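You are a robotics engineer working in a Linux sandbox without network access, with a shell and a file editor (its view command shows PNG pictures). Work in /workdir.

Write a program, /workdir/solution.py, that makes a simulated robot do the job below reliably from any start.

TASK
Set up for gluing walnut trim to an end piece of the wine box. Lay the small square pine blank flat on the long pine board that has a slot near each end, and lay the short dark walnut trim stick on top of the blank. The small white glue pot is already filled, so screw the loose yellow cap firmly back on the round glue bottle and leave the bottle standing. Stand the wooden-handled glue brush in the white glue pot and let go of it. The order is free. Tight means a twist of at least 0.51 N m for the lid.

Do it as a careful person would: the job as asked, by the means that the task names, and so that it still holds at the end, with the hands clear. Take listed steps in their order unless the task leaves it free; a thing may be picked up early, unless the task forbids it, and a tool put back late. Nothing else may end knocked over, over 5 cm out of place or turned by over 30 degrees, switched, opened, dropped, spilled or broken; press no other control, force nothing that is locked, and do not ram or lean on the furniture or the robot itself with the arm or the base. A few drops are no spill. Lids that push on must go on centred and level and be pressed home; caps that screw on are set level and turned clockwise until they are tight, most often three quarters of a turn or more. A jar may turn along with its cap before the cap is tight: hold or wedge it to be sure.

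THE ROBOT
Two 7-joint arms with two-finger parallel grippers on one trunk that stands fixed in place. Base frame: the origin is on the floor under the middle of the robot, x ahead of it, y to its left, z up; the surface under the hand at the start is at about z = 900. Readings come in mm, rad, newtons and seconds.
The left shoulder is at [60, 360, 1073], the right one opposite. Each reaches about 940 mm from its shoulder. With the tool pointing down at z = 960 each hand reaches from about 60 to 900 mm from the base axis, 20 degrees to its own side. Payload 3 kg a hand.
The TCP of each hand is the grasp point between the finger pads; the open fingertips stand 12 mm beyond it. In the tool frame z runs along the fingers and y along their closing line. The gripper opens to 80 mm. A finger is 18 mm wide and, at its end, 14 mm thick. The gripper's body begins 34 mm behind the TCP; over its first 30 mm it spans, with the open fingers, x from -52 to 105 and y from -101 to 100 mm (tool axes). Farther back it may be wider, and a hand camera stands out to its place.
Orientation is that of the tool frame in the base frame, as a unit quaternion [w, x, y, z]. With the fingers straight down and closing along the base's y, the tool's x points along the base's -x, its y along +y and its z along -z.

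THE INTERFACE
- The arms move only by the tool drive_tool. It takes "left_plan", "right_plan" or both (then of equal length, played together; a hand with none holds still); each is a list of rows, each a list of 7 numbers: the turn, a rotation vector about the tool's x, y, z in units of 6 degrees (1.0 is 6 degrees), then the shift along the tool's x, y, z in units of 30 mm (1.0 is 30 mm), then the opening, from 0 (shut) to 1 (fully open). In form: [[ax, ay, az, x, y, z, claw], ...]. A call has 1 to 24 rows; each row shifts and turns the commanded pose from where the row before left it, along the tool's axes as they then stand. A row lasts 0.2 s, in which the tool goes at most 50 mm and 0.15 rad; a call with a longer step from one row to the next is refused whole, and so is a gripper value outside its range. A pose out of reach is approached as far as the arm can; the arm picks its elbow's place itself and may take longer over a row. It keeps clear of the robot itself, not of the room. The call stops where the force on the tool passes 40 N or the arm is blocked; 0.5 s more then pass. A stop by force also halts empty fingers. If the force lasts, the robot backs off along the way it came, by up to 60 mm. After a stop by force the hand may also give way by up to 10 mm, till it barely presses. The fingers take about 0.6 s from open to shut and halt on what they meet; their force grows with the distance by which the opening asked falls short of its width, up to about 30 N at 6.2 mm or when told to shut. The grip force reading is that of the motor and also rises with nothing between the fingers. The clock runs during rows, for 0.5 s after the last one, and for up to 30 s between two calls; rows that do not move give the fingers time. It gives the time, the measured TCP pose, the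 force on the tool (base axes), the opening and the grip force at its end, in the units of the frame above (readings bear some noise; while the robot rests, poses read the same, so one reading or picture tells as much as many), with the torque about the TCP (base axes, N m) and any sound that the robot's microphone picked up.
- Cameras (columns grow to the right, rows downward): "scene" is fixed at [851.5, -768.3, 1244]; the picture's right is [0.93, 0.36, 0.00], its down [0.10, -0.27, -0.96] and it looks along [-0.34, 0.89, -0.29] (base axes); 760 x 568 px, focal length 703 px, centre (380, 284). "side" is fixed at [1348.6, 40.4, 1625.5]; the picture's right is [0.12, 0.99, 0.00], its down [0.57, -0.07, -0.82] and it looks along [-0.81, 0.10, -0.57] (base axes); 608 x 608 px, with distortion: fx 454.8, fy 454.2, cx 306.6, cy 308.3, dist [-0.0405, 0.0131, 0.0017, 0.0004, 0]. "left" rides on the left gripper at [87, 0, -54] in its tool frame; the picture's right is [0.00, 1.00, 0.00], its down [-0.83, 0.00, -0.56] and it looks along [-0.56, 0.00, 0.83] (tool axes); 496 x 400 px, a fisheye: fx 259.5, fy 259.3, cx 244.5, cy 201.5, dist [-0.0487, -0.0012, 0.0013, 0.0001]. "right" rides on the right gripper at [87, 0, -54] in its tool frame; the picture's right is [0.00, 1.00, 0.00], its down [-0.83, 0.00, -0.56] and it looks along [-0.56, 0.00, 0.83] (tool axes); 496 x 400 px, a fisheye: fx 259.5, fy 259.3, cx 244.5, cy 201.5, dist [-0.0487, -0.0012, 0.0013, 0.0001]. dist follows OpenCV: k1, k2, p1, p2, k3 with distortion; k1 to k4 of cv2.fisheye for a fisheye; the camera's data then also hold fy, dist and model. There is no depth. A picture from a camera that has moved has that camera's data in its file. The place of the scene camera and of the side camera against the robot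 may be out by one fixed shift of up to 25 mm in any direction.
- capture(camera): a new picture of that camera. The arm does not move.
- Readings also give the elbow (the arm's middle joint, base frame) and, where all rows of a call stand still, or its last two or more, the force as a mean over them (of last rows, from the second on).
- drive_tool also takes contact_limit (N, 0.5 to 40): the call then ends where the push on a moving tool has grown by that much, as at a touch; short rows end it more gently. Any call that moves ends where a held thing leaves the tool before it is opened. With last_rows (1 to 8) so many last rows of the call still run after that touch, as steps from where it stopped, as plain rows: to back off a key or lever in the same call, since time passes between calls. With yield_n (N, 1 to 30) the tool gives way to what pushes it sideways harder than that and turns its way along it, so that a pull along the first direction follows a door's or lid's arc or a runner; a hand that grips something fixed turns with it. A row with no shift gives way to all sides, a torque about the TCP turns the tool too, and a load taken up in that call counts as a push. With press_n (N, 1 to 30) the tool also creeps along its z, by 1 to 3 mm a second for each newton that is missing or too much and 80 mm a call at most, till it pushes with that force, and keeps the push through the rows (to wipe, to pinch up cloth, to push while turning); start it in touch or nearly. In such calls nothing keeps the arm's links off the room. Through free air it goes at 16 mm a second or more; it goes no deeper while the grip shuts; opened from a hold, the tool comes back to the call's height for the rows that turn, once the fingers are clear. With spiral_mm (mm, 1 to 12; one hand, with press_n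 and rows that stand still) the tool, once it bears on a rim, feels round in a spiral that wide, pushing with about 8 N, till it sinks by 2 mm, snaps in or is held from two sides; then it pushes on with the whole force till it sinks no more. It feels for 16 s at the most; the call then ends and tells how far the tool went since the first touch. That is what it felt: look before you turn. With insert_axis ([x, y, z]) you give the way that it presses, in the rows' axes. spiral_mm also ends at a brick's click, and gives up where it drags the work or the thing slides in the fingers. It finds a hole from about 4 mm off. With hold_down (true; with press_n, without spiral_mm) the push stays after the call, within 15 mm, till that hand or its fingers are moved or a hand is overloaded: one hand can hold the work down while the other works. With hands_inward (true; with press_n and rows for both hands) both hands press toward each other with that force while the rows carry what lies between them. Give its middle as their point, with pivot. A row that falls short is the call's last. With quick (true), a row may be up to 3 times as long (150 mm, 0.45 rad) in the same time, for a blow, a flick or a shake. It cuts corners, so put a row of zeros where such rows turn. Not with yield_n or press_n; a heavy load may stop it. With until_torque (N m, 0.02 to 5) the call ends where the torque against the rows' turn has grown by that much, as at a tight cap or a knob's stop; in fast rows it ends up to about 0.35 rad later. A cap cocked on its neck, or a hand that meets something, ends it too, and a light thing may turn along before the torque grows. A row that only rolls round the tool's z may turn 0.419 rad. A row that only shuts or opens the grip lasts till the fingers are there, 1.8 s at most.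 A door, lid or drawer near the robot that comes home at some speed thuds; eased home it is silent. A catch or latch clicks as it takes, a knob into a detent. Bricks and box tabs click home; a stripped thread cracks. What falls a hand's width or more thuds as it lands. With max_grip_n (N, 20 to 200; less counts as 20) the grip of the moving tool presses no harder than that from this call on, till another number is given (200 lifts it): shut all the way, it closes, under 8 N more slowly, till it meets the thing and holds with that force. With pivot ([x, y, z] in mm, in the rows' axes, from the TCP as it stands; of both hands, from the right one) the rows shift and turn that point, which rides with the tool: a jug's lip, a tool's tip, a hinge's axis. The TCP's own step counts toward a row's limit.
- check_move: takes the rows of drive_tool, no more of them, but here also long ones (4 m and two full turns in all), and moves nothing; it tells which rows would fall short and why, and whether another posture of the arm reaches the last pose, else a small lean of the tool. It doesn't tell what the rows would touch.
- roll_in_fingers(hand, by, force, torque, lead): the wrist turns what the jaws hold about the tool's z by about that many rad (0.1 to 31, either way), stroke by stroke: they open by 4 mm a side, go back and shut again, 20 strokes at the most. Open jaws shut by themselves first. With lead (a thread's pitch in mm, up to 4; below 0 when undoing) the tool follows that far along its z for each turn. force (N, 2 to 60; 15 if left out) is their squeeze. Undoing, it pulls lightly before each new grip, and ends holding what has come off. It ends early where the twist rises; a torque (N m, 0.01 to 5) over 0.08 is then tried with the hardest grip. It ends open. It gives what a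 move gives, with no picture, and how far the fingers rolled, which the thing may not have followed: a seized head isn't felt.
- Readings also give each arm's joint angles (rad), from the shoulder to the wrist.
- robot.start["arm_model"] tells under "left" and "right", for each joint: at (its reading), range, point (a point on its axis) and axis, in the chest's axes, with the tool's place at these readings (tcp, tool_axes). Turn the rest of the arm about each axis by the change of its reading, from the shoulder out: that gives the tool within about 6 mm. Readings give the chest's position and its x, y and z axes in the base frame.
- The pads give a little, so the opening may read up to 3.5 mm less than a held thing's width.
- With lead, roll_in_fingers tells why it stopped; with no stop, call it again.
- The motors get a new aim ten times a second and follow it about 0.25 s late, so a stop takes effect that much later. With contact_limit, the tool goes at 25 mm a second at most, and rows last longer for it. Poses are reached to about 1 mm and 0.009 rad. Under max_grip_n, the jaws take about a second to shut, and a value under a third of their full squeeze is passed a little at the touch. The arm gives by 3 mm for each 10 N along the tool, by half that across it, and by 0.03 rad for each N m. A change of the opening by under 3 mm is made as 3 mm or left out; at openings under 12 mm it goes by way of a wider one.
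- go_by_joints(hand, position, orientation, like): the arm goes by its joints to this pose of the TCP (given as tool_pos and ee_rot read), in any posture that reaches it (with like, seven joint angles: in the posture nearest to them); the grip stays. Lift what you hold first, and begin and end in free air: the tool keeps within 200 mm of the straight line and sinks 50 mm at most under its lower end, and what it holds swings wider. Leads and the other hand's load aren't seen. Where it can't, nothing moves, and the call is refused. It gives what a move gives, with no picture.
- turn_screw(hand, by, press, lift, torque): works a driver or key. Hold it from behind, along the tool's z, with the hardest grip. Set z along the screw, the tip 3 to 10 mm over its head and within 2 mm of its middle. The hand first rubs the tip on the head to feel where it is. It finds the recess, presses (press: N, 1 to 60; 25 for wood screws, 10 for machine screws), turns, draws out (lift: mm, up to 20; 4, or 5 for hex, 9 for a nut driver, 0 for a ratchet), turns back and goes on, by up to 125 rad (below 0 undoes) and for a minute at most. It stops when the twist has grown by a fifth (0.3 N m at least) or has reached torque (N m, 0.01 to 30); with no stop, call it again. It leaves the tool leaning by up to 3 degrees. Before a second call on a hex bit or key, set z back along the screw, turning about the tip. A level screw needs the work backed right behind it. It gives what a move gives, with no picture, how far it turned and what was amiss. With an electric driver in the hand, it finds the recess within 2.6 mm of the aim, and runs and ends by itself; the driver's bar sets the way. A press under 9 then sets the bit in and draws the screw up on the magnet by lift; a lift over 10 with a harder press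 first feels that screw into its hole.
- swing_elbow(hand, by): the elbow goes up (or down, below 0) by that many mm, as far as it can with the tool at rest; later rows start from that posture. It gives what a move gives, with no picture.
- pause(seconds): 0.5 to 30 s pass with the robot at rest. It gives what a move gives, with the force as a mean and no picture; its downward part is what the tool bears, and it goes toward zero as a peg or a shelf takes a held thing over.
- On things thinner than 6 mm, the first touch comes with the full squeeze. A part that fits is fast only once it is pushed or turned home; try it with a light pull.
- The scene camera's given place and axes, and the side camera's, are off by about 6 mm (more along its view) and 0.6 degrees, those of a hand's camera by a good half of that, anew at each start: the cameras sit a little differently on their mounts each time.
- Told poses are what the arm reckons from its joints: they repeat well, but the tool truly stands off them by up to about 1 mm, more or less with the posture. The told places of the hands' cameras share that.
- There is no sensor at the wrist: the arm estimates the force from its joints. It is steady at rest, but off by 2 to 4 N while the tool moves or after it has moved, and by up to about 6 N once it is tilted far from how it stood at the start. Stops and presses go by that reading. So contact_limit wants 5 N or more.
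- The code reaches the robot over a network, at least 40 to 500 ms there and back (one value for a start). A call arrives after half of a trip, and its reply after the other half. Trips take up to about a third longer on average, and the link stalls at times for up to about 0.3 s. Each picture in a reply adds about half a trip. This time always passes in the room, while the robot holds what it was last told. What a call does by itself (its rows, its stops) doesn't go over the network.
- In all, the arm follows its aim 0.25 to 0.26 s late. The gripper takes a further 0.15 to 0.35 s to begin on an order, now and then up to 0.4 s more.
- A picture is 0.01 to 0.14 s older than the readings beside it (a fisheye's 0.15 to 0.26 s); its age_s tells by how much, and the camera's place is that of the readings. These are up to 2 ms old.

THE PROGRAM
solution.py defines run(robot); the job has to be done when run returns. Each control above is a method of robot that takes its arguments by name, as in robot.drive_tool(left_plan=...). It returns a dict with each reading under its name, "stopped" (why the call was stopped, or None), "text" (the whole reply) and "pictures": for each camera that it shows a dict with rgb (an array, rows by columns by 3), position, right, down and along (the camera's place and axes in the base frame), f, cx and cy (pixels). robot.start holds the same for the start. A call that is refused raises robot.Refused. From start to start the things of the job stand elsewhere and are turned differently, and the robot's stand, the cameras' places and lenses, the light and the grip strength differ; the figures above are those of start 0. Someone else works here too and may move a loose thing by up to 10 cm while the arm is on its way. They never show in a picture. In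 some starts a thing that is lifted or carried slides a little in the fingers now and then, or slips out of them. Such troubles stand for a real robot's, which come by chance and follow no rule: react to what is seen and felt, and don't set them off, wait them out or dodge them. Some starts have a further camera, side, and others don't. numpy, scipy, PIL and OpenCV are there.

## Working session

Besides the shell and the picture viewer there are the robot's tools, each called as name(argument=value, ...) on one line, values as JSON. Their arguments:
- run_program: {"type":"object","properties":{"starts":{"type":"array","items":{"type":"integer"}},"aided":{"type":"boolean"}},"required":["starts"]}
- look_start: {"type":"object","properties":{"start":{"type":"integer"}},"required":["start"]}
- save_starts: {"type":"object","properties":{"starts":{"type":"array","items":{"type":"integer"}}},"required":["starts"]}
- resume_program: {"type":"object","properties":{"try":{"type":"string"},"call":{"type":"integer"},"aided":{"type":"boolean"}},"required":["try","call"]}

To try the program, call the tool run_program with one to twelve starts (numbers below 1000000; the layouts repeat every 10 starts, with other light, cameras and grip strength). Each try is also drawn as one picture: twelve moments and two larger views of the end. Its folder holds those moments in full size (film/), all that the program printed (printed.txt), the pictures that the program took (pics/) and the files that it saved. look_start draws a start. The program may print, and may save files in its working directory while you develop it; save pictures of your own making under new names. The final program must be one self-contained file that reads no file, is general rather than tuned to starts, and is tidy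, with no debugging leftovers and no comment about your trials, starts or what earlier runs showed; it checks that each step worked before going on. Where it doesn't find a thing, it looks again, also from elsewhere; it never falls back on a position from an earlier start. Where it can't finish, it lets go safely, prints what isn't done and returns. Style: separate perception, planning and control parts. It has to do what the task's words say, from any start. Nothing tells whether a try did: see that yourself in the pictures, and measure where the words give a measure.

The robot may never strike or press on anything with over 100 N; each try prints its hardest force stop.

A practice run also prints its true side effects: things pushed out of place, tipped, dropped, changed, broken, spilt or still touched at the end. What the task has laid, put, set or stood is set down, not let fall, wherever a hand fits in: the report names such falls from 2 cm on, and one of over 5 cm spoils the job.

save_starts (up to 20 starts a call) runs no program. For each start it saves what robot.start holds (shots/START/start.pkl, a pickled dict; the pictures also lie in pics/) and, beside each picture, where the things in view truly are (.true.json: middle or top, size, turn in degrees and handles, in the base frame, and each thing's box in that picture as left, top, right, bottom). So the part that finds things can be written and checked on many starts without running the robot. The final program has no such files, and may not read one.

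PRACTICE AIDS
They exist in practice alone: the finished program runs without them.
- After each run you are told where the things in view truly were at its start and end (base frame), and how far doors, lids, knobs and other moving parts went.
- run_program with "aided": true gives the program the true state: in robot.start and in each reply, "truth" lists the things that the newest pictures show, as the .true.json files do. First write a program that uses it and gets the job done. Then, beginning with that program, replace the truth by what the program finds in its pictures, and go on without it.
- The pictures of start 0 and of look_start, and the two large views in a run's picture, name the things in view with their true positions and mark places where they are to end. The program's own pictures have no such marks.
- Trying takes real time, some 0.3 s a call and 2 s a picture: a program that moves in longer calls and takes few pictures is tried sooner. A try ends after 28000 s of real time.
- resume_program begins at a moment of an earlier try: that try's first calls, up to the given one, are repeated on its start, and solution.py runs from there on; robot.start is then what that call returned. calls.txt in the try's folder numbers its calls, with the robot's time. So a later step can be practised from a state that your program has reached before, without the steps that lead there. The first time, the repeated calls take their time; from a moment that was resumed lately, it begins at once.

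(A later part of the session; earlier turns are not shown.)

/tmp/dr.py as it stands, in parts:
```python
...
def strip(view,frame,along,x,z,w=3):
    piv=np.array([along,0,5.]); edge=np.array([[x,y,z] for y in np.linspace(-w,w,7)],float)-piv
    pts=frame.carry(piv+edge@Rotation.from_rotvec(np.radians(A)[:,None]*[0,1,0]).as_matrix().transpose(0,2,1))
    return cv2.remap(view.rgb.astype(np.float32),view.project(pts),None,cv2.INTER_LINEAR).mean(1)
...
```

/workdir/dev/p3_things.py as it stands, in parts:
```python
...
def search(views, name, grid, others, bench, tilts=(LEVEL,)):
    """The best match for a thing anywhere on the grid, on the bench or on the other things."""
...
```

run_program(starts=[100,101,102,103,104,105,106,107,108,109,110,111], aided=true)

```text
start 100: the program ran to its end; ended at 2780 s after 1645 calls; force stops 0; side effects: none; picture: runs/045_start100/film.png
truly, at the start (base frame, mm): square pine blank middle [559.0, -42.0, 909.0], turned -20.0 degrees; pine board face top [781.0, -35.0, 918.0], turned 57.0 degrees; short walnut trim middle [670.0, -288.0, 905.0], turned 34.0 degrees; round glue bottle middle [518.0, 108.0, 984.0], turned -6.0 degrees; glue brush middle [499.0, 424.0, 905.0], turned 88.0 degrees; glue pot top [748.0, 516.0, 904.0], turned 82.0 degrees; lid middle [650.0, 238.0, 910.0], turned -90.0 degrees; glue pot middle [748.0, 516.0, 920.0], turned 82.0 degrees; sanding block middle [810.0, 403.0, 915.0], turned 0.0 degrees
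truly, at the end (base frame, mm): square pine blank middle [782.0, -37.0, 927.0], turned -34.0 degrees; pine board face top [781.0, -35.0, 918.0], turned 57.0 degrees; short walnut trim middle [782.0, -37.0, 941.0], turned 56.0 degrees; round glue bottle middle [518.0, 109.0, 984.0], turned -5.0 degrees; glue brush middle [748.0, 514.0, 984.0], turned -23.0 degrees; glue pot top [749.0, 516.0, 904.0], turned 82.0 degrees; black stand middle [3120.0, -1841.0, 457.0], turned -90.0 degrees; glue pot middle [749.0, 516.0, 920.0], turned 82.0 degrees; sanding disc middle [953.0, 540.0, 1025.0], turned to 0.0 degrees (shut 0.0, open 360.0); sanding block middle [810.0, 403.0, 915.0], turned 0.0 degrees; sander switch middle [1025.0, 457.0, 988.0], turned to -22.0 degrees (shut -22.0, open 22.0); tape measure middle [980.0, 270.0, 933.0], turned -20.0 degrees
truly, parts that move: sanding disc turns from 0 (shut) to 360 (open) degrees: 0 at the start, 0 to 0 on the way, 0 at the end; sander switch turns from -22 (shut) to 22 (open) degrees: -22 at the start, -22 to -22 on the way, -22 at the end; sliding box lid slides from 0 (shut) to 330 (open) mm: 0 at the start, 0 to 0 on the way, 0 at the end
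While laying the blank on the board: the blank is not where it was.

start 101: the program ran to its end; ended at 3396 s after 1751 calls; force stops 1, the hardest at 46 N; side effects: none; picture: runs/045_start101/film.png
truly, at the start (base frame, mm): square pine blank middle [281.0, -214.0, 909.0], turned -7.0 degrees; pine board face top [480.0, -312.0, 918.0], turned -90.0 degrees; short walnut trim middle [403.0, -412.0, 905.0], turned 87.0 degrees; round glue bottle middle [449.0, 71.0, 984.0], turned -163.0 degrees; glue brush middle [346.0, 291.0, 905.0], turned 89.0 degrees; glue pot top [778.0, 21.0, 904.0], turned -145.0 degrees; black stand middle [2870.0, -2191.0, 457.0], turned -90.0 degrees; slotted pine board middle [480.0, -312.0, 909.0], turned -90.0 degrees; sanding disc middle [703.0, 190.0, 1025.0], turned to 0.0 degrees (shut 0.0, open 360.0); sliding box lid middle [745.0, -363.0, 1000.0], slid to 0.0 (shut 0.0, open 330.0); sanding block middle [560.0, 143.0, 915.0], turned 0.0 degrees; lid middle [400.0, -22.0, 910.0], turned -90.0 degrees; pine wine box middle [745.0, -350.0, 956.0], turned -90.0 degrees; sander switch middle [775.0, 107.0, 988.0], turned to -22.0 degrees (shut -22.0, open 22.0); beech joining wafer middle [527.0, -536.0, 906.0], turned -87.0 degrees; tape measure middle [730.0, -80.0, 933.0], turned -20.0 degrees
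truly, at the end (base frame, mm): square pine blank middle [482.0, -320.0, 927.0], turned 0.0 degrees; pine board face top [481.0, -318.0, 918.0], turned -90.0 degrees; short walnut trim middle [482.0, -322.0, 941.0], turned 90.0 degrees; round glue bottle middle [449.0, 71.0, 984.0], turned -164.0 degrees; glue brush middle [783.0, 22.0, 984.0], turned -116.0 degrees; glue pot top [778.0, 21.0, 904.0], turned -145.0 degrees; black stand middle [2870.0, -2191.0, 457.0], turned -90.0 degrees; tape measure middle [730.0, -80.0, 933.0], turned -20.0 degrees; wine bottle middle [900.0, -70.0, 1050.0], turned -80.0 degrees; sander switch middle [775.0, 107.0, 988.0], turned to -22.0 degrees (shut -22.0, open 22.0); glue pot middle [778.0, 21.0, 920.0], turned -145.0 degrees; sliding box lid middle [745.0, -363.0, 1000.0], slid to 0.0 (shut 0.0, open 330.0); pine wine box middle [745.0, -350.0, 956.0], turned -90.0 degrees; lid middle [449.0, 71.0, 1062.0], turned 12.0 degrees; sanding disc middle [703.0, 190.0, 1025.0], turned to 0.0 degrees (shut 0.0, open 360.0); sanding block middle [560.0, 143.0, 915.0], turned 0.0 degrees
truly, parts that move: sanding disc turns from 0 (shut) to 360 (open) degrees: 0 at the start, 0 to 0 on the way, 0 at the end; sliding box lid slides from 0 (shut) to 330 (open) mm: 0 at the start, 0 to 0 on the way, 0 at the end; sander switch turns from -22 (shut) to 22 (open) degrees: -22 at the start, -22 to -22 on the way, -22 at the end
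While laying the blank on the board: the blank is not where it was.
While laying the trim on the blank: the left hand was stopped: stopped in row 4 (left hand): the force on the tool passed its limit at 46 N (the readings are from after the stop); the commanded pose is now the measured one.

start 102: the program ran to its end; ended at 1625 s after 979 calls; force stops 0; side effects: none; picture: runs/045_start102/film.png
truly, at the start (base frame, mm): square pine blank middle [314.0, 429.0, 909.0], turned 45.0 degrees; pine board face top [501.0, 622.0, 918.0], turned 155.0 degrees; short walnut trim middle [437.0, 334.0, 905.0], turned -59.0 degrees; round glue bottle middle [124.0, 584.0, 984.0], turned -134.0 degrees; glue brush middle [86.0, 817.0, 905.0], turned 113.0 degrees; glue pot top [362.0, 895.0, 904.0], turned 124.0 degrees; black stand middle [3507.0, 906.0, 457.0], turned -45.0 degrees; slotted pine board middle [501.0, 622.0, 909.0], turned 155.0 degrees; lid middle [227.0, 692.0, 910.0], turned -45.0 degrees; sliding box lid middle [713.0, 695.0, 1000.0], slid to 0.0 (shut 0.0, open 330.0); beech joining wafer middle [681.0, 418.0, 906.0], turned -42.0 degrees
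truly, at the end (base frame, mm): square pine blank middle [502.0, 623.0, 927.0], turned 65.0 degrees; pine board face top [501.0, 622.0, 918.0], turned 155.0 degrees; short walnut trim middle [503.0, 624.0, 941.0], turned -115.0 degrees; round glue bottle middle [126.0, 582.0, 984.0], turned -135.0 degrees; glue brush middle [343.0, 915.0, 981.0], turned -45.0 degrees; glue pot top [362.0, 895.0, 904.0], turned 124.0 degrees; black stand middle [3507.0, 906.0, 457.0], turned -45.0 degrees; lid middle [126.0, 582.0, 1062.0], turned 58.0 degrees
truly, parts that move: sliding box lid slides from 0 (shut) to 330 (open) mm: 0 at the start, 0 to 0 on the way, 0 at the end; sanding disc turns from 0 (shut) to 360 (open) degrees: 0 at the start, 0 to 0 on the way, 0 at the end; sander switch turns from -22 (shut) to 22 (open) degrees: -22 at the start, -22 to -22 on the way, -22 at the end
While standing the brush in the pot: the left hand was stopped: stopped in row 5 (left hand): the held thing left the tool; the commanded pose is now the measured one.
While standing the brush in the pot: the left hand was stopped: stopped in row 1 (left hand): the held thing left the tool; the commanded pose is now the measured one.
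The brush is not to be seen.
Not done: standing the brush in the pot.

start 103: the program ran to its end; ended at 3015 s after 1732 calls; force stops 0; side effects: none; picture: runs/045_start103/film.png
truly, at the start (base frame, mm): square pine blank middle [600.0, -40.0, 909.0], turned 2.0 degrees; pine board face top [791.0, 84.0, 918.0], turned -85.0 degrees; short walnut trim middle [604.0, -165.0, 905.0], turned 72.0 degrees; round glue bottle middle [566.0, 95.0, 984.0], turned -54.0 degrees; glue brush middle [707.0, 435.0, 905.0], turned -10.0 degrees; glue pot top [836.0, 331.0, 904.0], turned 149.0 degrees; black stand middle [3170.0, -1791.0, 457.0], turned -90.0 degrees; lid middle [700.0, 300.0, 910.0], turned -90.0 degrees; slotted pine board middle [791.0, 84.0, 909.0], turned -85.0 degrees; beech joining wafer middle [827.0, -214.0, 906.0], turned -87.0 degrees; beech joining wafer middle [855.0, -214.0, 906.0], turned -92.0 degrees; beech joining wafer middle [827.0, -276.0, 906.0], turned -94.0 degrees
truly, at the end (base frame, mm): square pine blank middle [790.0, 81.0, 927.0], turned -85.0 degrees; pine board face top [791.0, 84.0, 918.0], turned -85.0 degrees; short walnut trim middle [790.0, 81.0, 941.0], turned 5.0 degrees; round glue bottle middle [567.0, 94.0, 984.0], turned -53.0 degrees; glue brush middle [837.0, 331.0, 984.0], turned 31.0 degrees; glue pot top [836.0, 331.0, 904.0], turned 149.0 degrees; black stand middle [3170.0, -1791.0, 457.0], turned -90.0 degrees; glue pot middle [836.0, 331.0, 920.0], turned 149.0 degrees; sanding block middle [860.0, 465.0, 915.0], turned 0.0 degrees; tape measure middle [1030.0, 320.0, 933.0], turned -20.0 degrees; sanding disc middle [1003.0, 590.0, 1025.0], turned to 0.0 degrees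 (shut 0.0, open 360.0); sander switch middle [1075.0, 507.0, 988.0], turned to -22.0 degrees (shut -22.0, open 22.0); slotted pine board middle [791.0, 84.0, 909.0], turned -85.0 degrees; lid middle [567.0, 94.0, 1062.0], turned 23.0 degrees; wine bottle middle [1200.0, 330.0, 1050.0], turned -80.0 degrees; sliding box lid middle [1045.0, 37.0, 1000.0], slid to 0.0 (shut 0.0, open 330.0)
truly, parts that move: sliding box lid slides from 0 (shut) to 330 (open) mm: 0 at the start, 0 to 0 on the way, 0 at the end; sanding disc turns from 0 (shut) to 360 (open) degrees: 0 at the start, 0 to 0 on the way, 0 at the end; sander switch turns from -22 (shut) to 22 (open) degrees: -22 at the start, -22 to -22 on the way, -22 at the end
While standing the brush in the pot: the fingers closed to 0 mm on the brush.
While standing the brush in the pot: the left hand was stopped: stopped in row 8 (left hand): the held thing left the tool; the commanded pose is now the measured one.

start 104: the program ran to its end; ended at 2776 s after 1649 calls; force stops 0; side effects: none; picture: runs/045_start104/film.png
truly, at the start (base frame, mm): square pine blank middle [498.0, -54.0, 909.0], turned -59.0 degrees; pine board face top [655.0, -40.0, 918.0], turned -88.0 degrees; short walnut trim middle [474.0, -242.0, 905.0], turned -148.0 degrees; round glue bottle middle [626.0, 336.0, 984.0], turned 39.0 degrees; glue brush middle [492.0, 333.0, 905.0], turned -107.0 degrees; glue pot top [753.0, 210.0, 904.0], turned -163.0 degrees; slotted pine board middle [655.0, -40.0, 909.0], turned -88.0 degrees; lid middle [600.0, 226.0, 910.0], turned -90.0 degrees
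truly, at the end (base frame, mm): square pine blank middle [655.0, -39.0, 927.0], turned -88.0 degrees; pine board face top [655.0, -40.0, 918.0], turned -88.0 degrees; short walnut trim middle [654.0, -38.0, 941.0], turned -178.0 degrees; round glue bottle middle [625.0, 337.0, 984.0], turned 38.0 degrees; glue brush middle [758.0, 210.0, 984.0], turned -133.0 degrees; glue pot top [754.0, 211.0, 904.0], turned -162.0 degrees; black stand middle [3070.0, -1841.0, 457.0], turned -90.0 degrees; lid middle [625.0, 337.0, 1062.0], turned 16.0 degrees; glue pot middle [754.0, 211.0, 920.0], turned -162.0 degrees; tape measure middle [930.0, 270.0, 933.0], turned -20.0 degrees; sanding block middle [760.0, 391.0, 915.0], turned 0.0 degrees; sliding box lid middle [945.0, -13.0, 1000.0], slid to 0.0 (shut 0.0, open 330.0); pine wine box middle [945.0, 0.0, 956.0], turned -90.0 degrees; sander switch middle [975.0, 457.0, 988.0], turned to -22.0 degrees (shut -22.0, open 22.0); slotted pine board middle [655.0, -40.0, 909.0], turned -88.0 degrees; sanding disc middle [903.0, 540.0, 1025.0], turned to 0.0 degrees (shut 0.0, open 360.0)
truly, parts that move: sliding box lid slides from 0 (shut) to 330 (open) mm: 0 at the start, 0 to 0 on the way, 0 at the end; sanding disc turns from 0 (shut) to 360 (open) degrees: 0 at the start, 0 to 0 on the way, 0 at the end; sander switch turns from -22 (shut) to 22 (open) degrees: -22 at the start, -22 to -22 on the way, -22 at the end

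start 105: the program ran to its end; ended at 2771 s after 1627 calls; force stops 0; side effects: none; picture: runs/045_start105/film.png
truly, at the start (base frame, mm): square pine blank middle [568.0, -99.0, 909.0], turned 174.0 degrees; pine board face top [740.0, -134.0, 918.0], turned 110.0 degrees; short walnut trim middle [526.0, -318.0, 905.0], turned -70.0 degrees; round glue bottle middle [533.0, 49.0, 984.0], turned 11.0 degrees; glue brush middle [593.0, 303.0, 905.0], turned 6.0 degrees; glue pot top [760.0, 164.0, 904.0], turned 13.0 degrees; beech joining wafer middle [777.0, -391.0, 906.0], turned -87.0 degrees; lid middle [650.0, 123.0, 910.0], turned -90.0 degrees; slotted pine board middle [740.0, -134.0, 909.0], turned 110.0 degrees; beech joining wafer middle [805.0, -391.0, 906.0], turned -92.0 degrees; beech joining wafer middle [777.0, -453.0, 906.0], turned -94.0 degrees; shallow steel tray middle [805.0, -422.0, 907.0], turned -90.0 degrees; beech joining wafer middle [833.0, -391.0, 906.0], turned -86.0 degrees; beech joining wafer middle [805.0, -453.0, 906.0], turned -85.0 degrees; glue pot middle [760.0, 164.0, 920.0], turned 13.0 degrees; beech joining wafer middle [833.0, -453.0, 906.0], turned -93.0 degrees
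truly, at the end (base frame, mm): square pine blank middle [739.0, -133.0, 927.0], turned -161.0 degrees; pine board face top [740.0, -134.0, 918.0], turned 110.0 degrees; short walnut trim middle [739.0, -133.0, 941.0], turned -70.0 degrees; round glue bottle middle [533.0, 49.0, 984.0], turned 11.0 degrees; glue brush middle [756.0, 162.0, 984.0], turned -164.0 degrees; glue pot top [759.0, 164.0, 904.0], turned 13.0 degrees; glue pot middle [759.0, 164.0, 920.0], turned 13.0 degrees; sanding block middle [810.0, 288.0, 915.0], turned 0.0 degrees; lid middle [533.0, 49.0, 1062.0], turned 13.0 degrees; tape measure middle [980.0, 270.0, 933.0], turned -20.0 degrees; sliding box lid middle [995.0, -13.0, 1000.0], slid to 0.0 (shut 0.0, open 330.0); pine wine box middle [995.0, 0.0, 956.0], turned -90.0 degrees; slotted pine board middle [740.0, -134.0, 909.0], turned 110.0 degrees; sander switch middle [1025.0, 457.0, 988.0], turned to -22.0 degrees (shut -22.0, open 22.0); wine bottle middle [1150.0, 280.0, 1050.0], turned -80.0 degrees
truly, parts that move: sliding box lid slides from 0 (shut) to 330 (open) mm: 0 at the start, 0 to 0 on the way, 0 at the end; sanding disc turns from 0 (shut) to 360 (open) degrees: 0 at the start, 0 to 0 on the way, 0 at the end; sander switch turns from -22 (shut) to 22 (open) degrees: -22 at the start, -22 to -22 on the way, -22 at the end
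While laying the blank on the board: the blank is not where it was.

start 106: the program ran to its end; ended at 3768 s after 1727 calls; force stops 0; side effects: none; picture: runs/045_start106/film.png
truly, at the start (base frame, mm): square pine blank middle [525.0, 74.0, 909.0], turned 58.0 degrees; pine board face top [739.0, 35.0, 918.0], turned -90.0 degrees; short walnut trim middle [500.0, -111.0, 905.0], turned -53.0 degrees; round glue bottle middle [574.0, 303.0, 984.0], turned -99.0 degrees; glue brush middle [658.0, 548.0, 905.0], turned 87.0 degrees; glue pot top [761.0, 368.0, 904.0], turned 100.0 degrees; slotted pine board middle [739.0, 35.0, 909.0], turned -90.0 degrees; lid middle [650.0, 302.0, 910.0], turned -90.0 degrees; beech joining wafer middle [777.0, -212.0, 906.0], turned -87.0 degrees
truly, at the end (base frame, mm): square pine blank middle [743.0, 37.0, 927.0], turned 90.0 degrees; pine board face top [739.0, 35.0, 918.0], turned -90.0 degrees; short walnut trim middle [743.0, 38.0, 941.0], turned -90.0 degrees; round glue bottle middle [574.0, 302.0, 984.0], turned -100.0 degrees; glue brush middle [763.0, 371.0, 984.0], turned -133.0 degrees; glue pot top [761.0, 368.0, 904.0], turned 100.0 degrees; black stand middle [3120.0, -1791.0, 457.0], turned -90.0 degrees; lid middle [574.0, 302.0, 1062.0], turned 14.0 degrees; glue pot middle [761.0, 368.0, 920.0], turned 100.0 degrees; sanding block middle [810.0, 467.0, 915.0], turned 0.0 degrees; tape measure middle [980.0, 320.0, 933.0], turned -20.0 degrees; sanding disc middle [953.0, 590.0, 1025.0], turned to 0.0 degrees (shut 0.0, open 360.0); sander switch middle [1025.0, 507.0, 988.0], turned to -22.0 degrees (shut -22.0, open 22.0); slotted pine board middle [739.0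, 35.0, 909.0], turned -90.0 degrees; sliding box lid middle [995.0, 37.0, 1000.0], slid to 0.0 (shut 0.0, open 330.0); wine bottle middle [1150.0, 330.0, 1050.0], turned -80.0 degrees
truly, parts that move: sliding box lid slides from 0 (shut) to 330 (open) mm: 0 at the start, 0 to 0 on the way, 0 at the end; sanding disc turns from 0 (shut) to 360 (open) degrees: 0 at the start, 0 to 0 on the way, 0 at the end; sander switch turns from -22 (shut) to 22 (open) degrees: -22 at the start, -22 to -22 on the way, -22 at the end
While standing the brush in the pot: the brush is not where it was.

start 107: the program ran to its end; ended at 3010 s after 1638 calls; force stops 0; side effects: none; picture: runs/045_start107/film.png
truly, at the start (base frame, mm): square pine blank middle [544.0, -4.0, 909.0], turned -15.0 degrees; pine board face top [781.0, -9.0, 918.0], turned 113.0 degrees; short walnut trim middle [522.0, -118.0, 905.0], turned -167.0 degrees; round glue bottle middle [556.0, 124.0, 984.0], turned -17.0 degrees; glue brush middle [689.0, 435.0, 905.0], turned 122.0 degrees; glue pot top [733.0, 272.0, 904.0], turned -94.0 degrees; lid middle [650.0, 246.0, 910.0], turned -90.0 degrees; glue pot middle [733.0, 272.0, 920.0], turned -94.0 degrees
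truly, at the end (base frame, mm): square pine blank middle [784.0, -11.0, 927.0], turned 22.0 degrees; pine board face top [781.0, -9.0, 918.0], turned 113.0 degrees; short walnut trim middle [784.0, -11.0, 941.0], turned -158.0 degrees; round glue bottle middle [555.0, 123.0, 984.0], turned -17.0 degrees; glue brush middle [738.0, 269.0, 984.0], turned 23.0 degrees; glue pot top [733.0, 272.0, 904.0], turned -94.0 degrees; black stand middle [3120.0, -1791.0, 457.0], turned -90.0 degrees; lid middle [555.0, 123.0, 1062.0], turned 14.0 degrees; glue pot middle [733.0, 272.0, 920.0], turned -94.0 degrees; sanding block middle [810.0, 411.0, 915.0], turned 0.0 degrees; tape measure middle [980.0, 320.0, 933.0], turned -20.0 degrees; slotted pine board middle [781.0, -9.0, 909.0], turned 113.0 degrees; sliding box lid middle [995.0, 37.0, 1000.0], slid to 0.0 (shut 0.0, open 330.0); pine wine box middle [995.0, 50.0, 956.0], turned -90.0 degrees; sander switch middle [1025.0, 507.0, 988.0], turned to -22.0 degrees (shut -22.0, open 22.0); wine bottle middle [1150.0, 330.0, 1050.0], turned -80.0 degrees
truly, parts that move: sanding disc turns from 0 (shut) to 360 (open) degrees: 0 at the start, 0 to 0 on the way, 0 at the end; sander switch turns from -22 (shut) to 22 (open) degrees: -22 at the start, -22 to -22 on the way, -22 at the end; sliding box lid slides from 0 (shut) to 330 (open) mm: 0 at the start, 0 to 0 on the way, 0 at the end

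start 108: the program ran to its end; ended at 2710 s after 1651 calls; force stops 0; side effects: none; picture: runs/045_start108/film.png
truly, at the start (base frame, mm): square pine blank middle [472.0, -192.0, 909.0], turned 100.0 degrees; pine board face top [760.0, -157.0, 918.0], turned 100.0 degrees; short walnut trim middle [601.0, -282.0, 905.0], turned 120.0 degrees; round glue bottle middle [601.0, -62.0, 984.0], turned -69.0 degrees; glue brush middle [494.0, 113.0, 905.0], turned 13.0 degrees; glue pot top [570.0, 238.0, 904.0], turned 14.0 degrees; black stand middle [3070.0, -1891.0, 457.0], turned -90.0 degrees; glue pot middle [570.0, 238.0, 920.0], turned 14.0 degrees; lid middle [634.0, 110.0, 910.0], turned -90.0 degrees; sanding block middle [794.0, 275.0, 915.0], turned 0.0 degrees; slotted pine board middle [760.0, -157.0, 909.0], turned 100.0 degrees; beech joining wafer middle [761.0, -404.0, 906.0], turned -87.0 degrees; beech joining wafer middle [789.0, -404.0, 906.0], turned -92.0 degrees; beech joining wafer middle [761.0, -466.0, 906.0], turned -94.0 degrees; shallow steel tray middle [789.0, -435.0, 907.0], turned -90.0 degrees; beech joining wafer middle [817.0, -404.0, 906.0], turned -86.0 degrees
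truly, at the end (base frame, mm): square pine blank middle [761.0, -156.0, 927.0], turned 100.0 degrees; pine board face top [760.0, -157.0, 918.0], turned 100.0 degrees; short walnut trim middle [762.0, -158.0, 941.0], turned 10.0 degrees; round glue bottle middle [600.0, -63.0, 984.0], turned -75.0 degrees; glue brush middle [569.0, 242.0, 984.0], turned -38.0 degrees; glue pot top [570.0, 238.0, 904.0], turned 14.0 degrees; black stand middle [3070.0, -1891.0, 457.0], turned -90.0 degrees; glue pot middle [570.0, 238.0, 920.0], turned 14.0 degrees; lid middle [600.0, -63.0, 1062.0], turned 7.0 degrees; sanding block middle [794.0, 275.0, 915.0], turned 0.0 degrees; tape measure middle [930.0, 220.0, 933.0], turned -20.0 degrees
truly, parts that move: sanding disc turns from 0 (shut) to 360 (open) degrees: 0 at the start, 0 to 0 on the way, 0 at the end; sander switch turns from -22 (shut) to 22 (open) degrees: -22 at the start, -22 to -22 on the way, -22 at the end; sliding box lid slides from 0 (shut) to 330 (open) mm: 0 at the start, 0 to 0 on the way, 0 at the end

start 109: the program ran to its end; ended at 2884 s after 1705 calls; force stops 0; side effects: none; picture: runs/045_start109/film.png
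truly, at the start (base frame, mm): square pine blank middle [562.0, -133.0, 909.0], turned -131.0 degrees; pine board face top [730.0, -171.0, 918.0], turned -90.0 degrees; short walnut trim middle [614.0, -311.0, 905.0], turned -35.0 degrees; round glue bottle middle [556.0, 52.0, 984.0], turned 144.0 degrees; glue brush middle [583.0, 371.0, 905.0], turned -30.0 degrees; glue pot top [841.0, -43.0, 904.0], turned 61.0 degrees; slotted pine board middle [730.0, -171.0, 909.0], turned -90.0 degrees; lid middle [650.0, 119.0, 910.0], turned -90.0 degrees; sanding block middle [810.0, 284.0, 915.0], turned 0.0 degrees; beech joining wafer middle [777.0, -395.0, 906.0], turned -87.0 degrees; beech joining wafer middle [805.0, -395.0, 906.0], turned -92.0 degrees
truly, at the end (base frame, mm): square pine blank middle [729.0, -171.0, 927.0], turned -90.0 degrees; pine board face top [730.0, -171.0, 918.0], turned -90.0 degrees; short walnut trim middle [732.0, -172.0, 941.0], turned 1.0 degrees; round glue bottle middle [556.0, 52.0, 984.0], turned 144.0 degrees; glue brush middle [840.0, -48.0, 984.0], turned 41.0 degrees; glue pot top [841.0, -43.0, 904.0], turned 61.0 degrees; sliding box lid middle [995.0, -13.0, 1000.0], slid to 0.0 (shut 0.0, open 330.0); glue pot middle [841.0, -43.0, 920.0], turned 61.0 degrees; pine wine box middle [995.0, 0.0, 956.0], turned -90.0 degrees; slotted pine board middle [730.0, -171.0, 909.0], turned -90.0 degrees; lid middle [556.0, 52.0, 1062.0], turned 16.0 degrees; sanding block middle [810.0, 284.0, 915.0], turned 0.0 degrees; tape measure middle [980.0, 270.0, 933.0], turned -20.0 degrees; beech joining wafer middle [833.0, -395.0, 906.0], turned -86.0 degrees; beech joining wafer middle [805.0, -395.0, 906.0], turned -92.0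 degrees; beech joining wafer middle [777.0, -395.0, 906.0], turned -87.0 degrees
truly, parts that move: sanding disc turns from 0 (shut) to 360 (open) degrees: 0 at the start, 0 to 0 on the way, 0 at the end; sander switch turns from -22 (shut) to 22 (open) degrees: -22 at the start, -22 to -22 on the way, -22 at the end; sliding box lid slides from 0 (shut) to 330 (open) mm: 0 at the start, 0 to 0 on the way, 0 at the end

start 110: the program ran to its end; ended at 2778 s after 1659 calls; force stops 0; side effects: none; picture: runs/045_start110/film.png
truly, at the start (base frame, mm): square pine blank middle [559.0, -42.0, 909.0], turned -20.0 degrees; pine board face top [781.0, -35.0, 918.0], turned 57.0 degrees; short walnut trim middle [670.0, -288.0, 905.0], turned 34.0 degrees; round glue bottle middle [518.0, 108.0, 984.0], turned -6.0 degrees; glue brush middle [499.0, 424.0, 905.0], turned 88.0 degrees; glue pot top [748.0, 516.0, 904.0], turned 82.0 degrees; black stand middle [3120.0, -1841.0, 457.0], turned -90.0 degrees; lid middle [650.0, 238.0, 910.0], turned -90.0 degrees
truly, at the end (base frame, mm): square pine blank middle [781.0, -36.0, 927.0], turned -33.0 degrees; pine board face top [781.0, -35.0, 918.0], turned 57.0 degrees; short walnut trim middle [779.0, -38.0, 941.0], turned 57.0 degrees; round glue bottle middle [517.0, 109.0, 984.0], turned -3.0 degrees; glue brush middle [749.0, 516.0, 984.0], turned -173.0 degrees; glue pot top [748.0, 516.0, 904.0], turned 82.0 degrees; black stand middle [3120.0, -1841.0, 457.0], turned -90.0 degrees; glue pot middle [748.0, 516.0, 920.0], turned 82.0 degrees; sanding disc middle [953.0, 540.0, 1025.0], turned to 0.0 degrees (shut 0.0, open 360.0); sanding block middle [810.0,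 403.0, 915.0], turned 0.0 degrees; sander switch middle [1025.0, 457.0, 988.0], turned to -22.0 degrees (shut -22.0, open 22.0); tape measure middle [980.0, 270.0, 933.0], turned -20.0 degrees
truly, parts that move: sanding disc turns from 0 (shut) to 360 (open) degrees: 0 at the start, 0 to 0 on the way, 0 at the end; sander switch turns from -22 (shut) to 22 (open) degrees: -22 at the start, -22 to -22 on the way, -22 at the end; sliding box lid slides from 0 (shut) to 330 (open) mm: 0 at the start, 0 to 0 on the way, 0 at the end

start 111: the program ran to its end; ended at 3557 s after 1694 calls; force stops 0; side effects: none; picture: runs/045_start111/film.png
truly, at the start (base frame, mm): square pine blank middle [281.0, -214.0, 909.0], turned -7.0 degrees; pine board face top [480.0, -312.0, 918.0], turned -90.0 degrees; short walnut trim middle [403.0, -412.0, 905.0], turned 87.0 degrees; round glue bottle middle [449.0, 71.0, 984.0], turned -163.0 degrees; glue brush middle [346.0, 291.0, 905.0], turned 89.0 degrees; glue pot top [778.0, 21.0, 904.0], turned -145.0 degrees; black stand middle [2870.0, -2191.0, 457.0], turned -90.0 degrees; sanding disc middle [703.0, 190.0, 1025.0], turned to 0.0 degrees (shut 0.0, open 360.0); sliding box lid middle [745.0, -363.0, 1000.0], slid to 0.0 (shut 0.0, open 330.0); sanding block middle [560.0, 143.0, 915.0], turned 0.0 degrees; sander switch middle [775.0, 107.0, 988.0], turned to -22.0 degrees (shut -22.0, open 22.0); slotted pine board middle [480.0, -312.0, 909.0], turned -90.0 degrees; pine wine box middle [745.0, -350.0, 956.0], turned -90.0 degrees; beech joining wafer middle [555.0, -536.0, 906.0], turned -92.0 degrees; beech joining wafer middle [527.0, -536.0, 906.0], turned -87.0 degrees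; beech joining wafer middle [583.0, -536.0, 906.0], turned -86.0 degrees
truly, at the end (base frame, mm): square pine blank middle [482.0, -312.0, 927.0], turned 0.0 degrees; pine board face top [480.0, -312.0, 918.0], turned -90.0 degrees; short walnut trim middle [482.0, -312.0, 941.0], turned 90.0 degrees; round glue bottle middle [449.0, 71.0, 984.0], turned -164.0 degrees; glue brush middle [774.0, 25.0, 984.0], turned -51.0 degrees; glue pot top [778.0, 21.0, 904.0], turned -145.0 degrees; tape measure middle [730.0, -80.0, 933.0], turned -20.0 degrees; wine bottle middle [900.0, -70.0, 1050.0], turned -80.0 degrees; sander switch middle [775.0, 107.0, 988.0], turned to -22.0 degrees (shut -22.0, open 22.0); glue pot middle [778.0, 21.0, 920.0], turned -145.0 degrees; sliding box lid middle [745.0, -363.0, 1000.0], slid to 0.0 (shut 0.0, open 330.0); pine wine box middle [745.0, -350.0, 956.0], turned -90.0 degrees; sanding disc middle [703.0, 190.0, 1025.0], turned to 0.0 degrees (shut 0.0, open 360.0); lid middle [449.0, 71.0, 1062.0], turned 5.0 degrees; sanding block middle [560.0, 143.0, 915.0], turned 0.0 degrees; slotted pine board middle [480.0, -312.0, 909.0], turned -90.0 degrees
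truly, parts that move: sanding disc turns from 0 (shut) to 360 (open) degrees: 0 at the start, 0 to 0 on the way, 0 at the end; sliding box lid slides from 0 (shut) to 330 (open) mm: 0 at the start, 0 to 0 on the way, 0 at the end; sander switch turns from -22 (shut) to 22 (open) degrees: -22 at the start, -22 to -22 on the way, -22 at the end
While laying the trim on the blank: the blank is not where it was.
```

```bash
cd /workdir; python3 - <<'E'
import re,glob,collections
R=[]
for f in sorted(glob.glob('runs/045_start*/log.txt')):
    n=0
    for l in open(f):
        m=re.search(r'CYCLE (\w) thin (\S+) wide (\S+) gap (\S+) w (\S+) \| (\d+) (\d+) (\d+) \|',l)
        if m:
            p,a,b,g,w,s0,s1,s2=m.groups(); R.append((f[14:17],p,float(a),float(b),float(g),float(w),int(s0),int(s1),int(s2),n,l)); n+=1
    print(f,n)
C=collections.Counter()
for r in R:
    k=(r[1],r[4]); C[k,'n']+=1; C[k,'t']+=abs(r[7]-90)>1; C[k,'t2']+=abs(r[8]-90)>1
for k in sorted(C): print(k,C[k])
for r in R:
    if abs(r[7]-90)>1 or abs(r[8]-90)>1: print(r[0],r[9],r[10][15:150].strip())
E
```

```text
runs/045_start100/log.txt 90
runs/045_start101/log.txt 90
runs/045_start102/log.txt 2
runs/045_start103/log.txt 90
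runs/045_start104/log.txt 90
runs/045_start105/log.txt 90
runs/045_start106/log.txt 90
runs/045_start107/log.txt 90
runs/045_start108/log.txt 90
runs/045_start109/log.txt 90
runs/045_start110/log.txt 90
runs/045_start111/log.txt 86
(('A', 0.6), 'n') 238
(('A', 0.6), 't') 15
(('A', 0.6), 't2') 12
(('A', 1.8), 'n') 250
(('A', 1.8), 't') 9
(('A', 1.8), 't2') 7
(('B', 0.6), 'n') 272
(('B', 0.6), 't') 19
(('B', 0.6), 't2') 14
(('B', 1.8), 'n') 228
(('B', 1.8), 't') 7
(('B', 1.8), 't2') 6
100 22 A thin 0.6 wide -1.2 gap 0.6 w 10.5 | 91 95 95 | [750.0, 513.0, 985.0] [754.0, 517.0, 984.0] [754.0, 517.0, 984.0] -150.0 pic 79
100 30 A thin 0.6 wide -2.5 gap 0.6 w 10.5 | 91 95 95 | [752.0, 509.0, 985.0] [755.0, 515.0, 984.0] [755.0, 515.0, 984.0] -150.0 pic 81
100 37 B thin 0.7 wide 0.5 gap 0.6 w 10.5 | 91 95 90 | [750.0, 516.0, 984.0] [755.0, 518.0, 984.0] [748.0, 514.0, 984.0] -150.0 pic 83
100 66 B thin 0.8 wide 1.8 gap 0.6 w 10.5 | 91 95 90 | [751.0, 514.0, 985.0] [756.0, 515.0, 984.0] [751.0, 511.0, 984.0] -150.0 pic 86
100 72 B thin 0.8 wide -0.9 gap 0.6 w 10.5 | 91 90 95 | [752.0, 513.0, 985.0] [749.0, 513.0, 984.0] [755.0, 517.0, 984.0] -46.0 pic 87
100 89 B thin 0.5 wide -2.7 gap 0.6 w 10.5 | 91 95 90 | [751.0, 513.0, 985.0] [754.0, 519.0, 984.0] [748.0, 515.0, 984.0] -150.0 pic 89
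101 2 A thin -1.1 wide -2.4 gap 0.6 w 10.3 | 91 95 90 | [782.0, 23.0, 985.0] [782.0, 17.0, 984.0] [779.0, 23.0, 984.0] 119.0 pic 87
101 21 A thin 1.0 wide 1.4 gap 1.8 w 10.3 | 89 90 85 | [779.0, 24.0, 986.0] [782.0, 23.0, 984.0] [778.0, 29.0, 984.0] -104.0 pic 88
101 36 A thin -1.2 wide -2.1 gap 0.6 w 10.3 | 91 95 90 | [780.0, 21.0, 984.0] [780.0, 15.0, 984.0] [777.0, 21.0, 984.0] 120.0 pic 90
102 1 B thin -0.1 wide 2.6 gap 1.8 w 13.5 | 87 70 70 | [360.0, 897.0, 986.0] [343.0, 915.0, 981.0] [343.0, 915.0, 981.0] -45.0 pic 101
103 8 A thin -0.8 wide -1.7 gap 1.8 w 10.5 | 89 85 90 | [836.0, 328.0, 986.0] [831.0, 327.0, 984.0] [836.0, 330.0, 984.0] 30.0 pic 87
103 44 A thin -1.0 wide -0.9 gap 0.6 w 10.5 | 89 85 85 | [834.0, 327.0, 984.0] [829.0, 325.0, 984.0] [829.0, 325.0, 984.0] 30.0 pic 91
103 47 A thin -0.9 wide -1.9 gap 1.8 w 10.5 | 89 85 90 | [836.0, 326.0, 986.0] [830.0, 326.0, 984.0] [836.0, 330.0, 984.0] 30.0 pic 92
103 53 B thin -1.0 wide 0.3 gap 0.6 w 10.5 | 89 85 90 | [833.0, 329.0, 985.0] [829.0, 326.0, 984.0] [835.0, 329.0, 984.0] 30.0 pic 94
103 66 A thin -0.7 wide 1.4 gap 0.6 w 10.5 | 89 85 90 | [833.0, 331.0, 985.0] [829.0, 326.0, 984.0] [835.0, 330.0, 984.0] 30.0 pic 96
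103 77 A thin -1.1 wide 2.1 gap 0.6 w 10.5 | 89 85 85 | [830.0, 331.0, 985.0] [827.0, 326.0, 984.0] [827.0, 326.0, 984.0] 31.0 pic 98
103 78 B thin -1.1 wide -0.7 gap 0.6 w 10.5 | 89 85 90 | [833.0, 328.0, 984.0] [828.0, 327.0, 984.0] [834.0, 330.0, 984.0] 30.0 pic 99
103 81 A thin -1.0 wide -1.5 gap 1.8 w 10.5 | 89 90 85 | [834.0, 327.0, 986.0] [833.0, 329.0, 984.0] [828.0, 326.0, 984.0] 31.0 pic 99
104 15 B thin -0.8 wide 2.4 gap 0.6 w 10.3 | 89 90 85 | [754.0, 213.0, 984.0] [754.0, 209.0, 984.0] [748.0, 212.0, 984.0] 155.0 pic 69
104 31 A thin -1.0 wide -1.6 gap 0.6 w 10.3 | 89 85 90 | [751.0, 210.0, 986.0] [747.0, 214.0, 984.0] [753.0, 211.0, 984.0] -25.0 pic 71
104 41 B thin 1.2 wide 0.3 gap 0.6 w 10.3 | 91 87 90 | [754.0, 210.0, 985.0] [749.0, 212.0, 984.0] [753.0, 210.0, 984.0] -25.0 pic 73
104 42 A thin -0.8 wide 0.8 gap 1.8 w 10.3 | 89 90 85 | [753.0, 211.0, 987.0] [754.0, 210.0, 984.0] [748.0, 213.0, 984.0] -29.0 pic 73
104 57 B thin -1.0 wide -2.7 gap 0.6 w 10.3 | 89 85 85 | [750.0, 208.0, 985.0] [747.0, 214.0, 984.0] [747.0, 214.0, 984.0] -26.0 pic 75
104 65 A thin -1.0 wide -3.0 gap 1.8 w 10.3 | 89 85 90 | [755.0, 206.0, 986.0] [751.0, 211.0, 984.0] [758.0, 209.0, 984.0] -25.0 pic 77
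104 79 A thin -1.0 wide 0.3 gap 1.8 w 10.3 | 89 85 90 | [757.0, 212.0, 984.0] [752.0, 214.0, 984.0] [759.0, 211.0, 984.0] -25.0 pic 79
105 18 A thin -1.2 wide 2.1 gap 0.6 w 10.4 | 91 95 95 | [755.0, 161.0, 985.0] [761.0, 161.0, 984.0] [761.0, 161.0, 984.0] 149.0 pic 79
105 24 B thin -1.0 wide -2.3 gap 0.6 w 10.4 | 91 95 95 | [758.0, 170.0, 985.0] [760.0, 163.0, 984.0] [760.0, 163.0, 984.0] 149.0 pic 80
105 33 A thin -1.1 wide 0.5 gap 0.6 w 10.4 | 91 90 95 | [755.0, 165.0, 985.0] [754.0, 165.0, 984.0] [760.0, 162.0, 984.0] -157.0 pic 80
105 45 B thin -1.1 wide 1.0 gap 0.6 w 10.4 | 91 90 95 | [757.0, 163.0, 984.0] [757.0, 166.0, 984.0] [763.0, 162.0, 984.0] -159.0 pic 81
105 48 B thin -1.2 wide -0.6 gap 1.8 w 10.4 | 91 95 90 | [759.0, 166.0, 986.0] [763.0, 163.0, 984.0] [757.0, 166.0, 984.0] 150.0 pic 82
105 70 B thin -1.1 wide 2.1 gap 1.8 w 10.4 | 91 95 90 | [754.0, 158.0, 985.0] [760.0, 158.0, 984.0] [754.0, 162.0, 984.0] 150.0 pic 84
105 76 B thin 1.1 wide -3.0 gap 0.6 w 10.4 | 89 85 90 | [757.0, 170.0, 985.0] [750.0, 169.0, 984.0] [757.0, 166.0, 984.0] -30.0 pic 86
106 1 B thin -1.0 wide -0.1 gap 0.6 w 10.4 | 89 85 85 | [760.0, 366.0, 985.0] [755.0, 366.0, 984.0] [755.0, 366.0, 984.0] 0.0 pic 78
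106 7 A thin 1.0 wide 0.9 gap 1.8 w 10.4 | 91 95 95 | [766.0, 366.0, 985.0] [771.0, 365.0, 984.0] [771.0, 365.0, 984.0] -180.0 pic 79
106 28 A thin 0.8 wide 0.6 gap 0.6 w 10.4 | 91 95 90 | [766.0, 364.0, 985.0] [771.0, 363.0, 984.0] [765.0, 363.0, 984.0] -180.0 pic 82
106 76 B thin -1.1 wide 1.6 gap 1.8 w 10.4 | 89 85 85 | [759.0, 369.0, 986.0] [754.0, 367.0, 984.0] [754.0, 367.0, 984.0] 0.0 pic 87
106 86 A thin 0.9 wide -2.8 gap 0.6 w 10.4 | 91 95 90 | [762.0, 366.0, 985.0] [768.0, 369.0, 984.0] [761.0, 369.0, 984.0] 180.0 pic 89
107 3 B thin 1.1 wide -1.3 gap 0.6 w 10.5 | 91 90 95 | [734.0, 268.0, 984.0] [733.0, 270.0, 984.0] [739.0, 270.0, 984.0] 19.0 pic 64
107 6 B thin 1.1 wide -1.7 gap 1.8 w 10.5 | 91 90 95 | [735.0, 268.0, 985.0] [733.0, 271.0, 984.0] [740.0, 271.0, 984.0] 19.0 pic 64
107 15 B thin 1.0 wide 2.2 gap 0.6 w 10.5 | 91 87 90 | [736.0, 273.0, 984.0] [731.0, 271.0, 984.0] [735.0, 271.0, 984.0] 0.0 pic 66
107 26 A thin 1.2 wide -2.9 gap 0.6 w 10.5 | 91 95 90 | [739.0, 266.0, 985.0] [744.0, 270.0, 984.0] [738.0, 270.0, 984.0] -180.0 pic 68
107 32 A thin 0.9 wide -0.7 gap 0.6 w 10.5 | 91 87 87 | [733.0, 268.0, 985.0] [728.0, 269.0, 984.0] [728.0, 269.0, 984.0] 0.0 pic 69
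107 41 A thin -1.1 wide 1.5 gap 1.8 w 10.5 | 89 85 90 | [730.0, 273.0, 985.0] [724.0, 270.0, 984.0] [731.0, 270.0, 984.0] 1.0 pic 71
107 62 B thin 0.9 wide 0.0 gap 0.6 w 10.5 | 91 95 95 | [737.0, 274.0, 984.0] [742.0, 273.0, 984.0] [742.0, 273.0, 984.0] -180.0 pic 74
107 81 A thin -1.1 wide 0.2 gap 0.6 w 10.5 | 89 90 85 | [733.0, 269.0, 985.0] [735.0, 269.0, 984.0] [728.0, 269.0, 984.0] 20.0 pic 75
108 6 A thin -1.2 wide 1.8 gap 0.6 w 10.6 | 91 95 90 | [571.0, 236.0, 985.0] [576.0, 238.0, 984.0] [569.0, 238.0, 984.0] 180.0 pic 68
108 18 B thin -1.2 wide 1.4 gap 0.6 w 10.6 | 91 95 90 | [568.0, 234.0, 985.0] [574.0, 236.0, 984.0] [567.0, 236.0, 984.0] 179.0 pic 70
108 62 B thin -0.9 wide 2.8 gap 0.6 w 10.6 | 91 92 95 | [566.0, 233.0, 985.0] [567.0, 237.0, 984.0] [571.0, 237.0, 984.0] -179.0 pic 75
108 69 B thin -1.0 wide 2.4 gap 0.6 w 10.6 | 91 95 95 | [569.0, 235.0, 986.0] [574.0, 237.0, 984.0] [574.0, 237.0, 984.0] 180.0 pic 76
108 85 B thin 0.9 wide -2.0 gap 1.8 w 10.6 | 89 85 85 | [569.0, 243.0, 986.0] [563.0, 240.0, 984.0] [563.0, 240.0, 984.0] 0.0 pic 79
109 47 B thin 0.7 wide -1.5 gap 0.6 w 10.7 | 89 85 85 | [846.0, -45.0, 984.0] [841.0, -42.0, 984.0] [841.0, -42.0, 984.0] -60.0 pic 84
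109 48 B thin 0.7 wide -2.8 gap 1.8 w 10.7 | 89 85 85 | [848.0, -45.0, 986.0] [841.0, -43.0, 984.0] [841.0, -43.0, 984.0] -59.0 pic 85
109 65 B thin 1.2 wide -0.9 gap 0.6 w 10.7 | 89 88 88 | [841.0, -45.0, 985.0] [841.0, -45.0, 984.0] [841.0, -45.0, 984.0] -71.0 pic 87
109 75 A thin 0.5 wide -2.3 gap 0.6 w 10.7 | 89 90 85 | [847.0, -40.0, 985.0] [845.0, -42.0, 984.0] [842.0, -37.0, 984.0] -110.0 pic 88
109 84 A thin 0.9 wide -1.8 gap 0.6 w 10.7 | 88 90 85 | [842.0, -42.0, 984.0] [841.0, -45.0, 984.0] [837.0, -39.0, 984.0] -43.0 pic 89
110 20 A thin 1.0 wide -0.7 gap 1.8 w 10.4 | 91 95 90 | [749.0, 514.0, 986.0] [754.0, 515.0, 984.0] [748.0, 515.0, 984.0] 180.0 pic 70
110 42 A thin -0.9 wide 0.7 gap 0.6 w 10.4 | 89 89 85 | [751.0, 518.0, 984.0] [752.0, 517.0, 984.0] [746.0, 517.0, 984.0] 0.0 pic 72
110 66 B thin 1.1 wide 1.8 gap 1.8 w 10.4 | 91 90 87 | [747.0, 516.0, 985.0] [745.0, 512.0, 984.0] [742.0, 512.0, 984.0] -25.0 pic 74
110 78 A thin 0.9 wide -0.7 gap 1.8 w 10.4 | 91 87 90 | [748.0, 516.0, 986.0] [743.0, 518.0, 984.0] [747.0, 518.0, 984.0] 0.0 pic 76
110 85 B thin -1.1 wide 0.8 gap 0.6 w 10.4 | 89 85 85 | [746.0, 520.0, 986.0] [740.0, 519.0, 984.0] [740.0, 519.0, 984.0] 0.0 pic 78
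111 5 B thin -0.9 wide -0.9 gap 0.6 w 10.5 | 91 95 90 | [781.0, 23.0, 984.0] [783.0, 18.0, 984.0] [780.0, 24.0, 984.0] 121.0 pic 86
111 10 B thin -1.1 wide 2.2 gap 1.8 w 10.5 | 91 95 90 | [776.0, 21.0, 985.0] [781.0, 17.0, 984.0] [777.0, 23.0, 984.0] 121.0 pic 87
111 13 A thin -1.1 wide 2.7 gap 0.6 w 10.5 | 91 95 90 | [775.0, 19.0, 985.0] [781.0, 16.0, 984.0] [777.0, 22.0, 984.0] 121.0 pic 89
111 15 B thin 0.8 wide -1.0 gap 0.6 w 10.5 | 90 90 85 | [779.0, 24.0, 984.0] [780.0, 23.0, 984.0] [776.0, 28.0, 984.0] -76.0 pic 89
111 42 A thin -0.8 wide -2.4 gap 0.6 w 10.5 | 91 90 95 | [782.0, 27.0, 985.0] [778.0, 26.0, 984.0] [782.0, 20.0, 984.0] -77.0 pic 91
111 45 A thin 1.1 wide 2.5 gap 1.8 w 10.5 | 89 90 85 | [773.0, 24.0, 986.0] [776.0, 24.0, 984.0] [773.0, 30.0, 984.0] -60.0 pic 91
111 58 A thin -1.2 wide -0.2 gap 1.8 w 10.5 | 91 92 92 | [777.0, 23.0, 985.0] [777.0, 23.0, 985.0] [777.0, 23.0, 985.0] 124.0 pic 93
111 69 A thin -1.2 wide 2.0 gap 1.8 w 10.5 | 91 90 95 | [775.0, 23.0, 987.0] [776.0, 26.0, 984.0] [780.0, 20.0, 984.0] -67.0 pic 94
```

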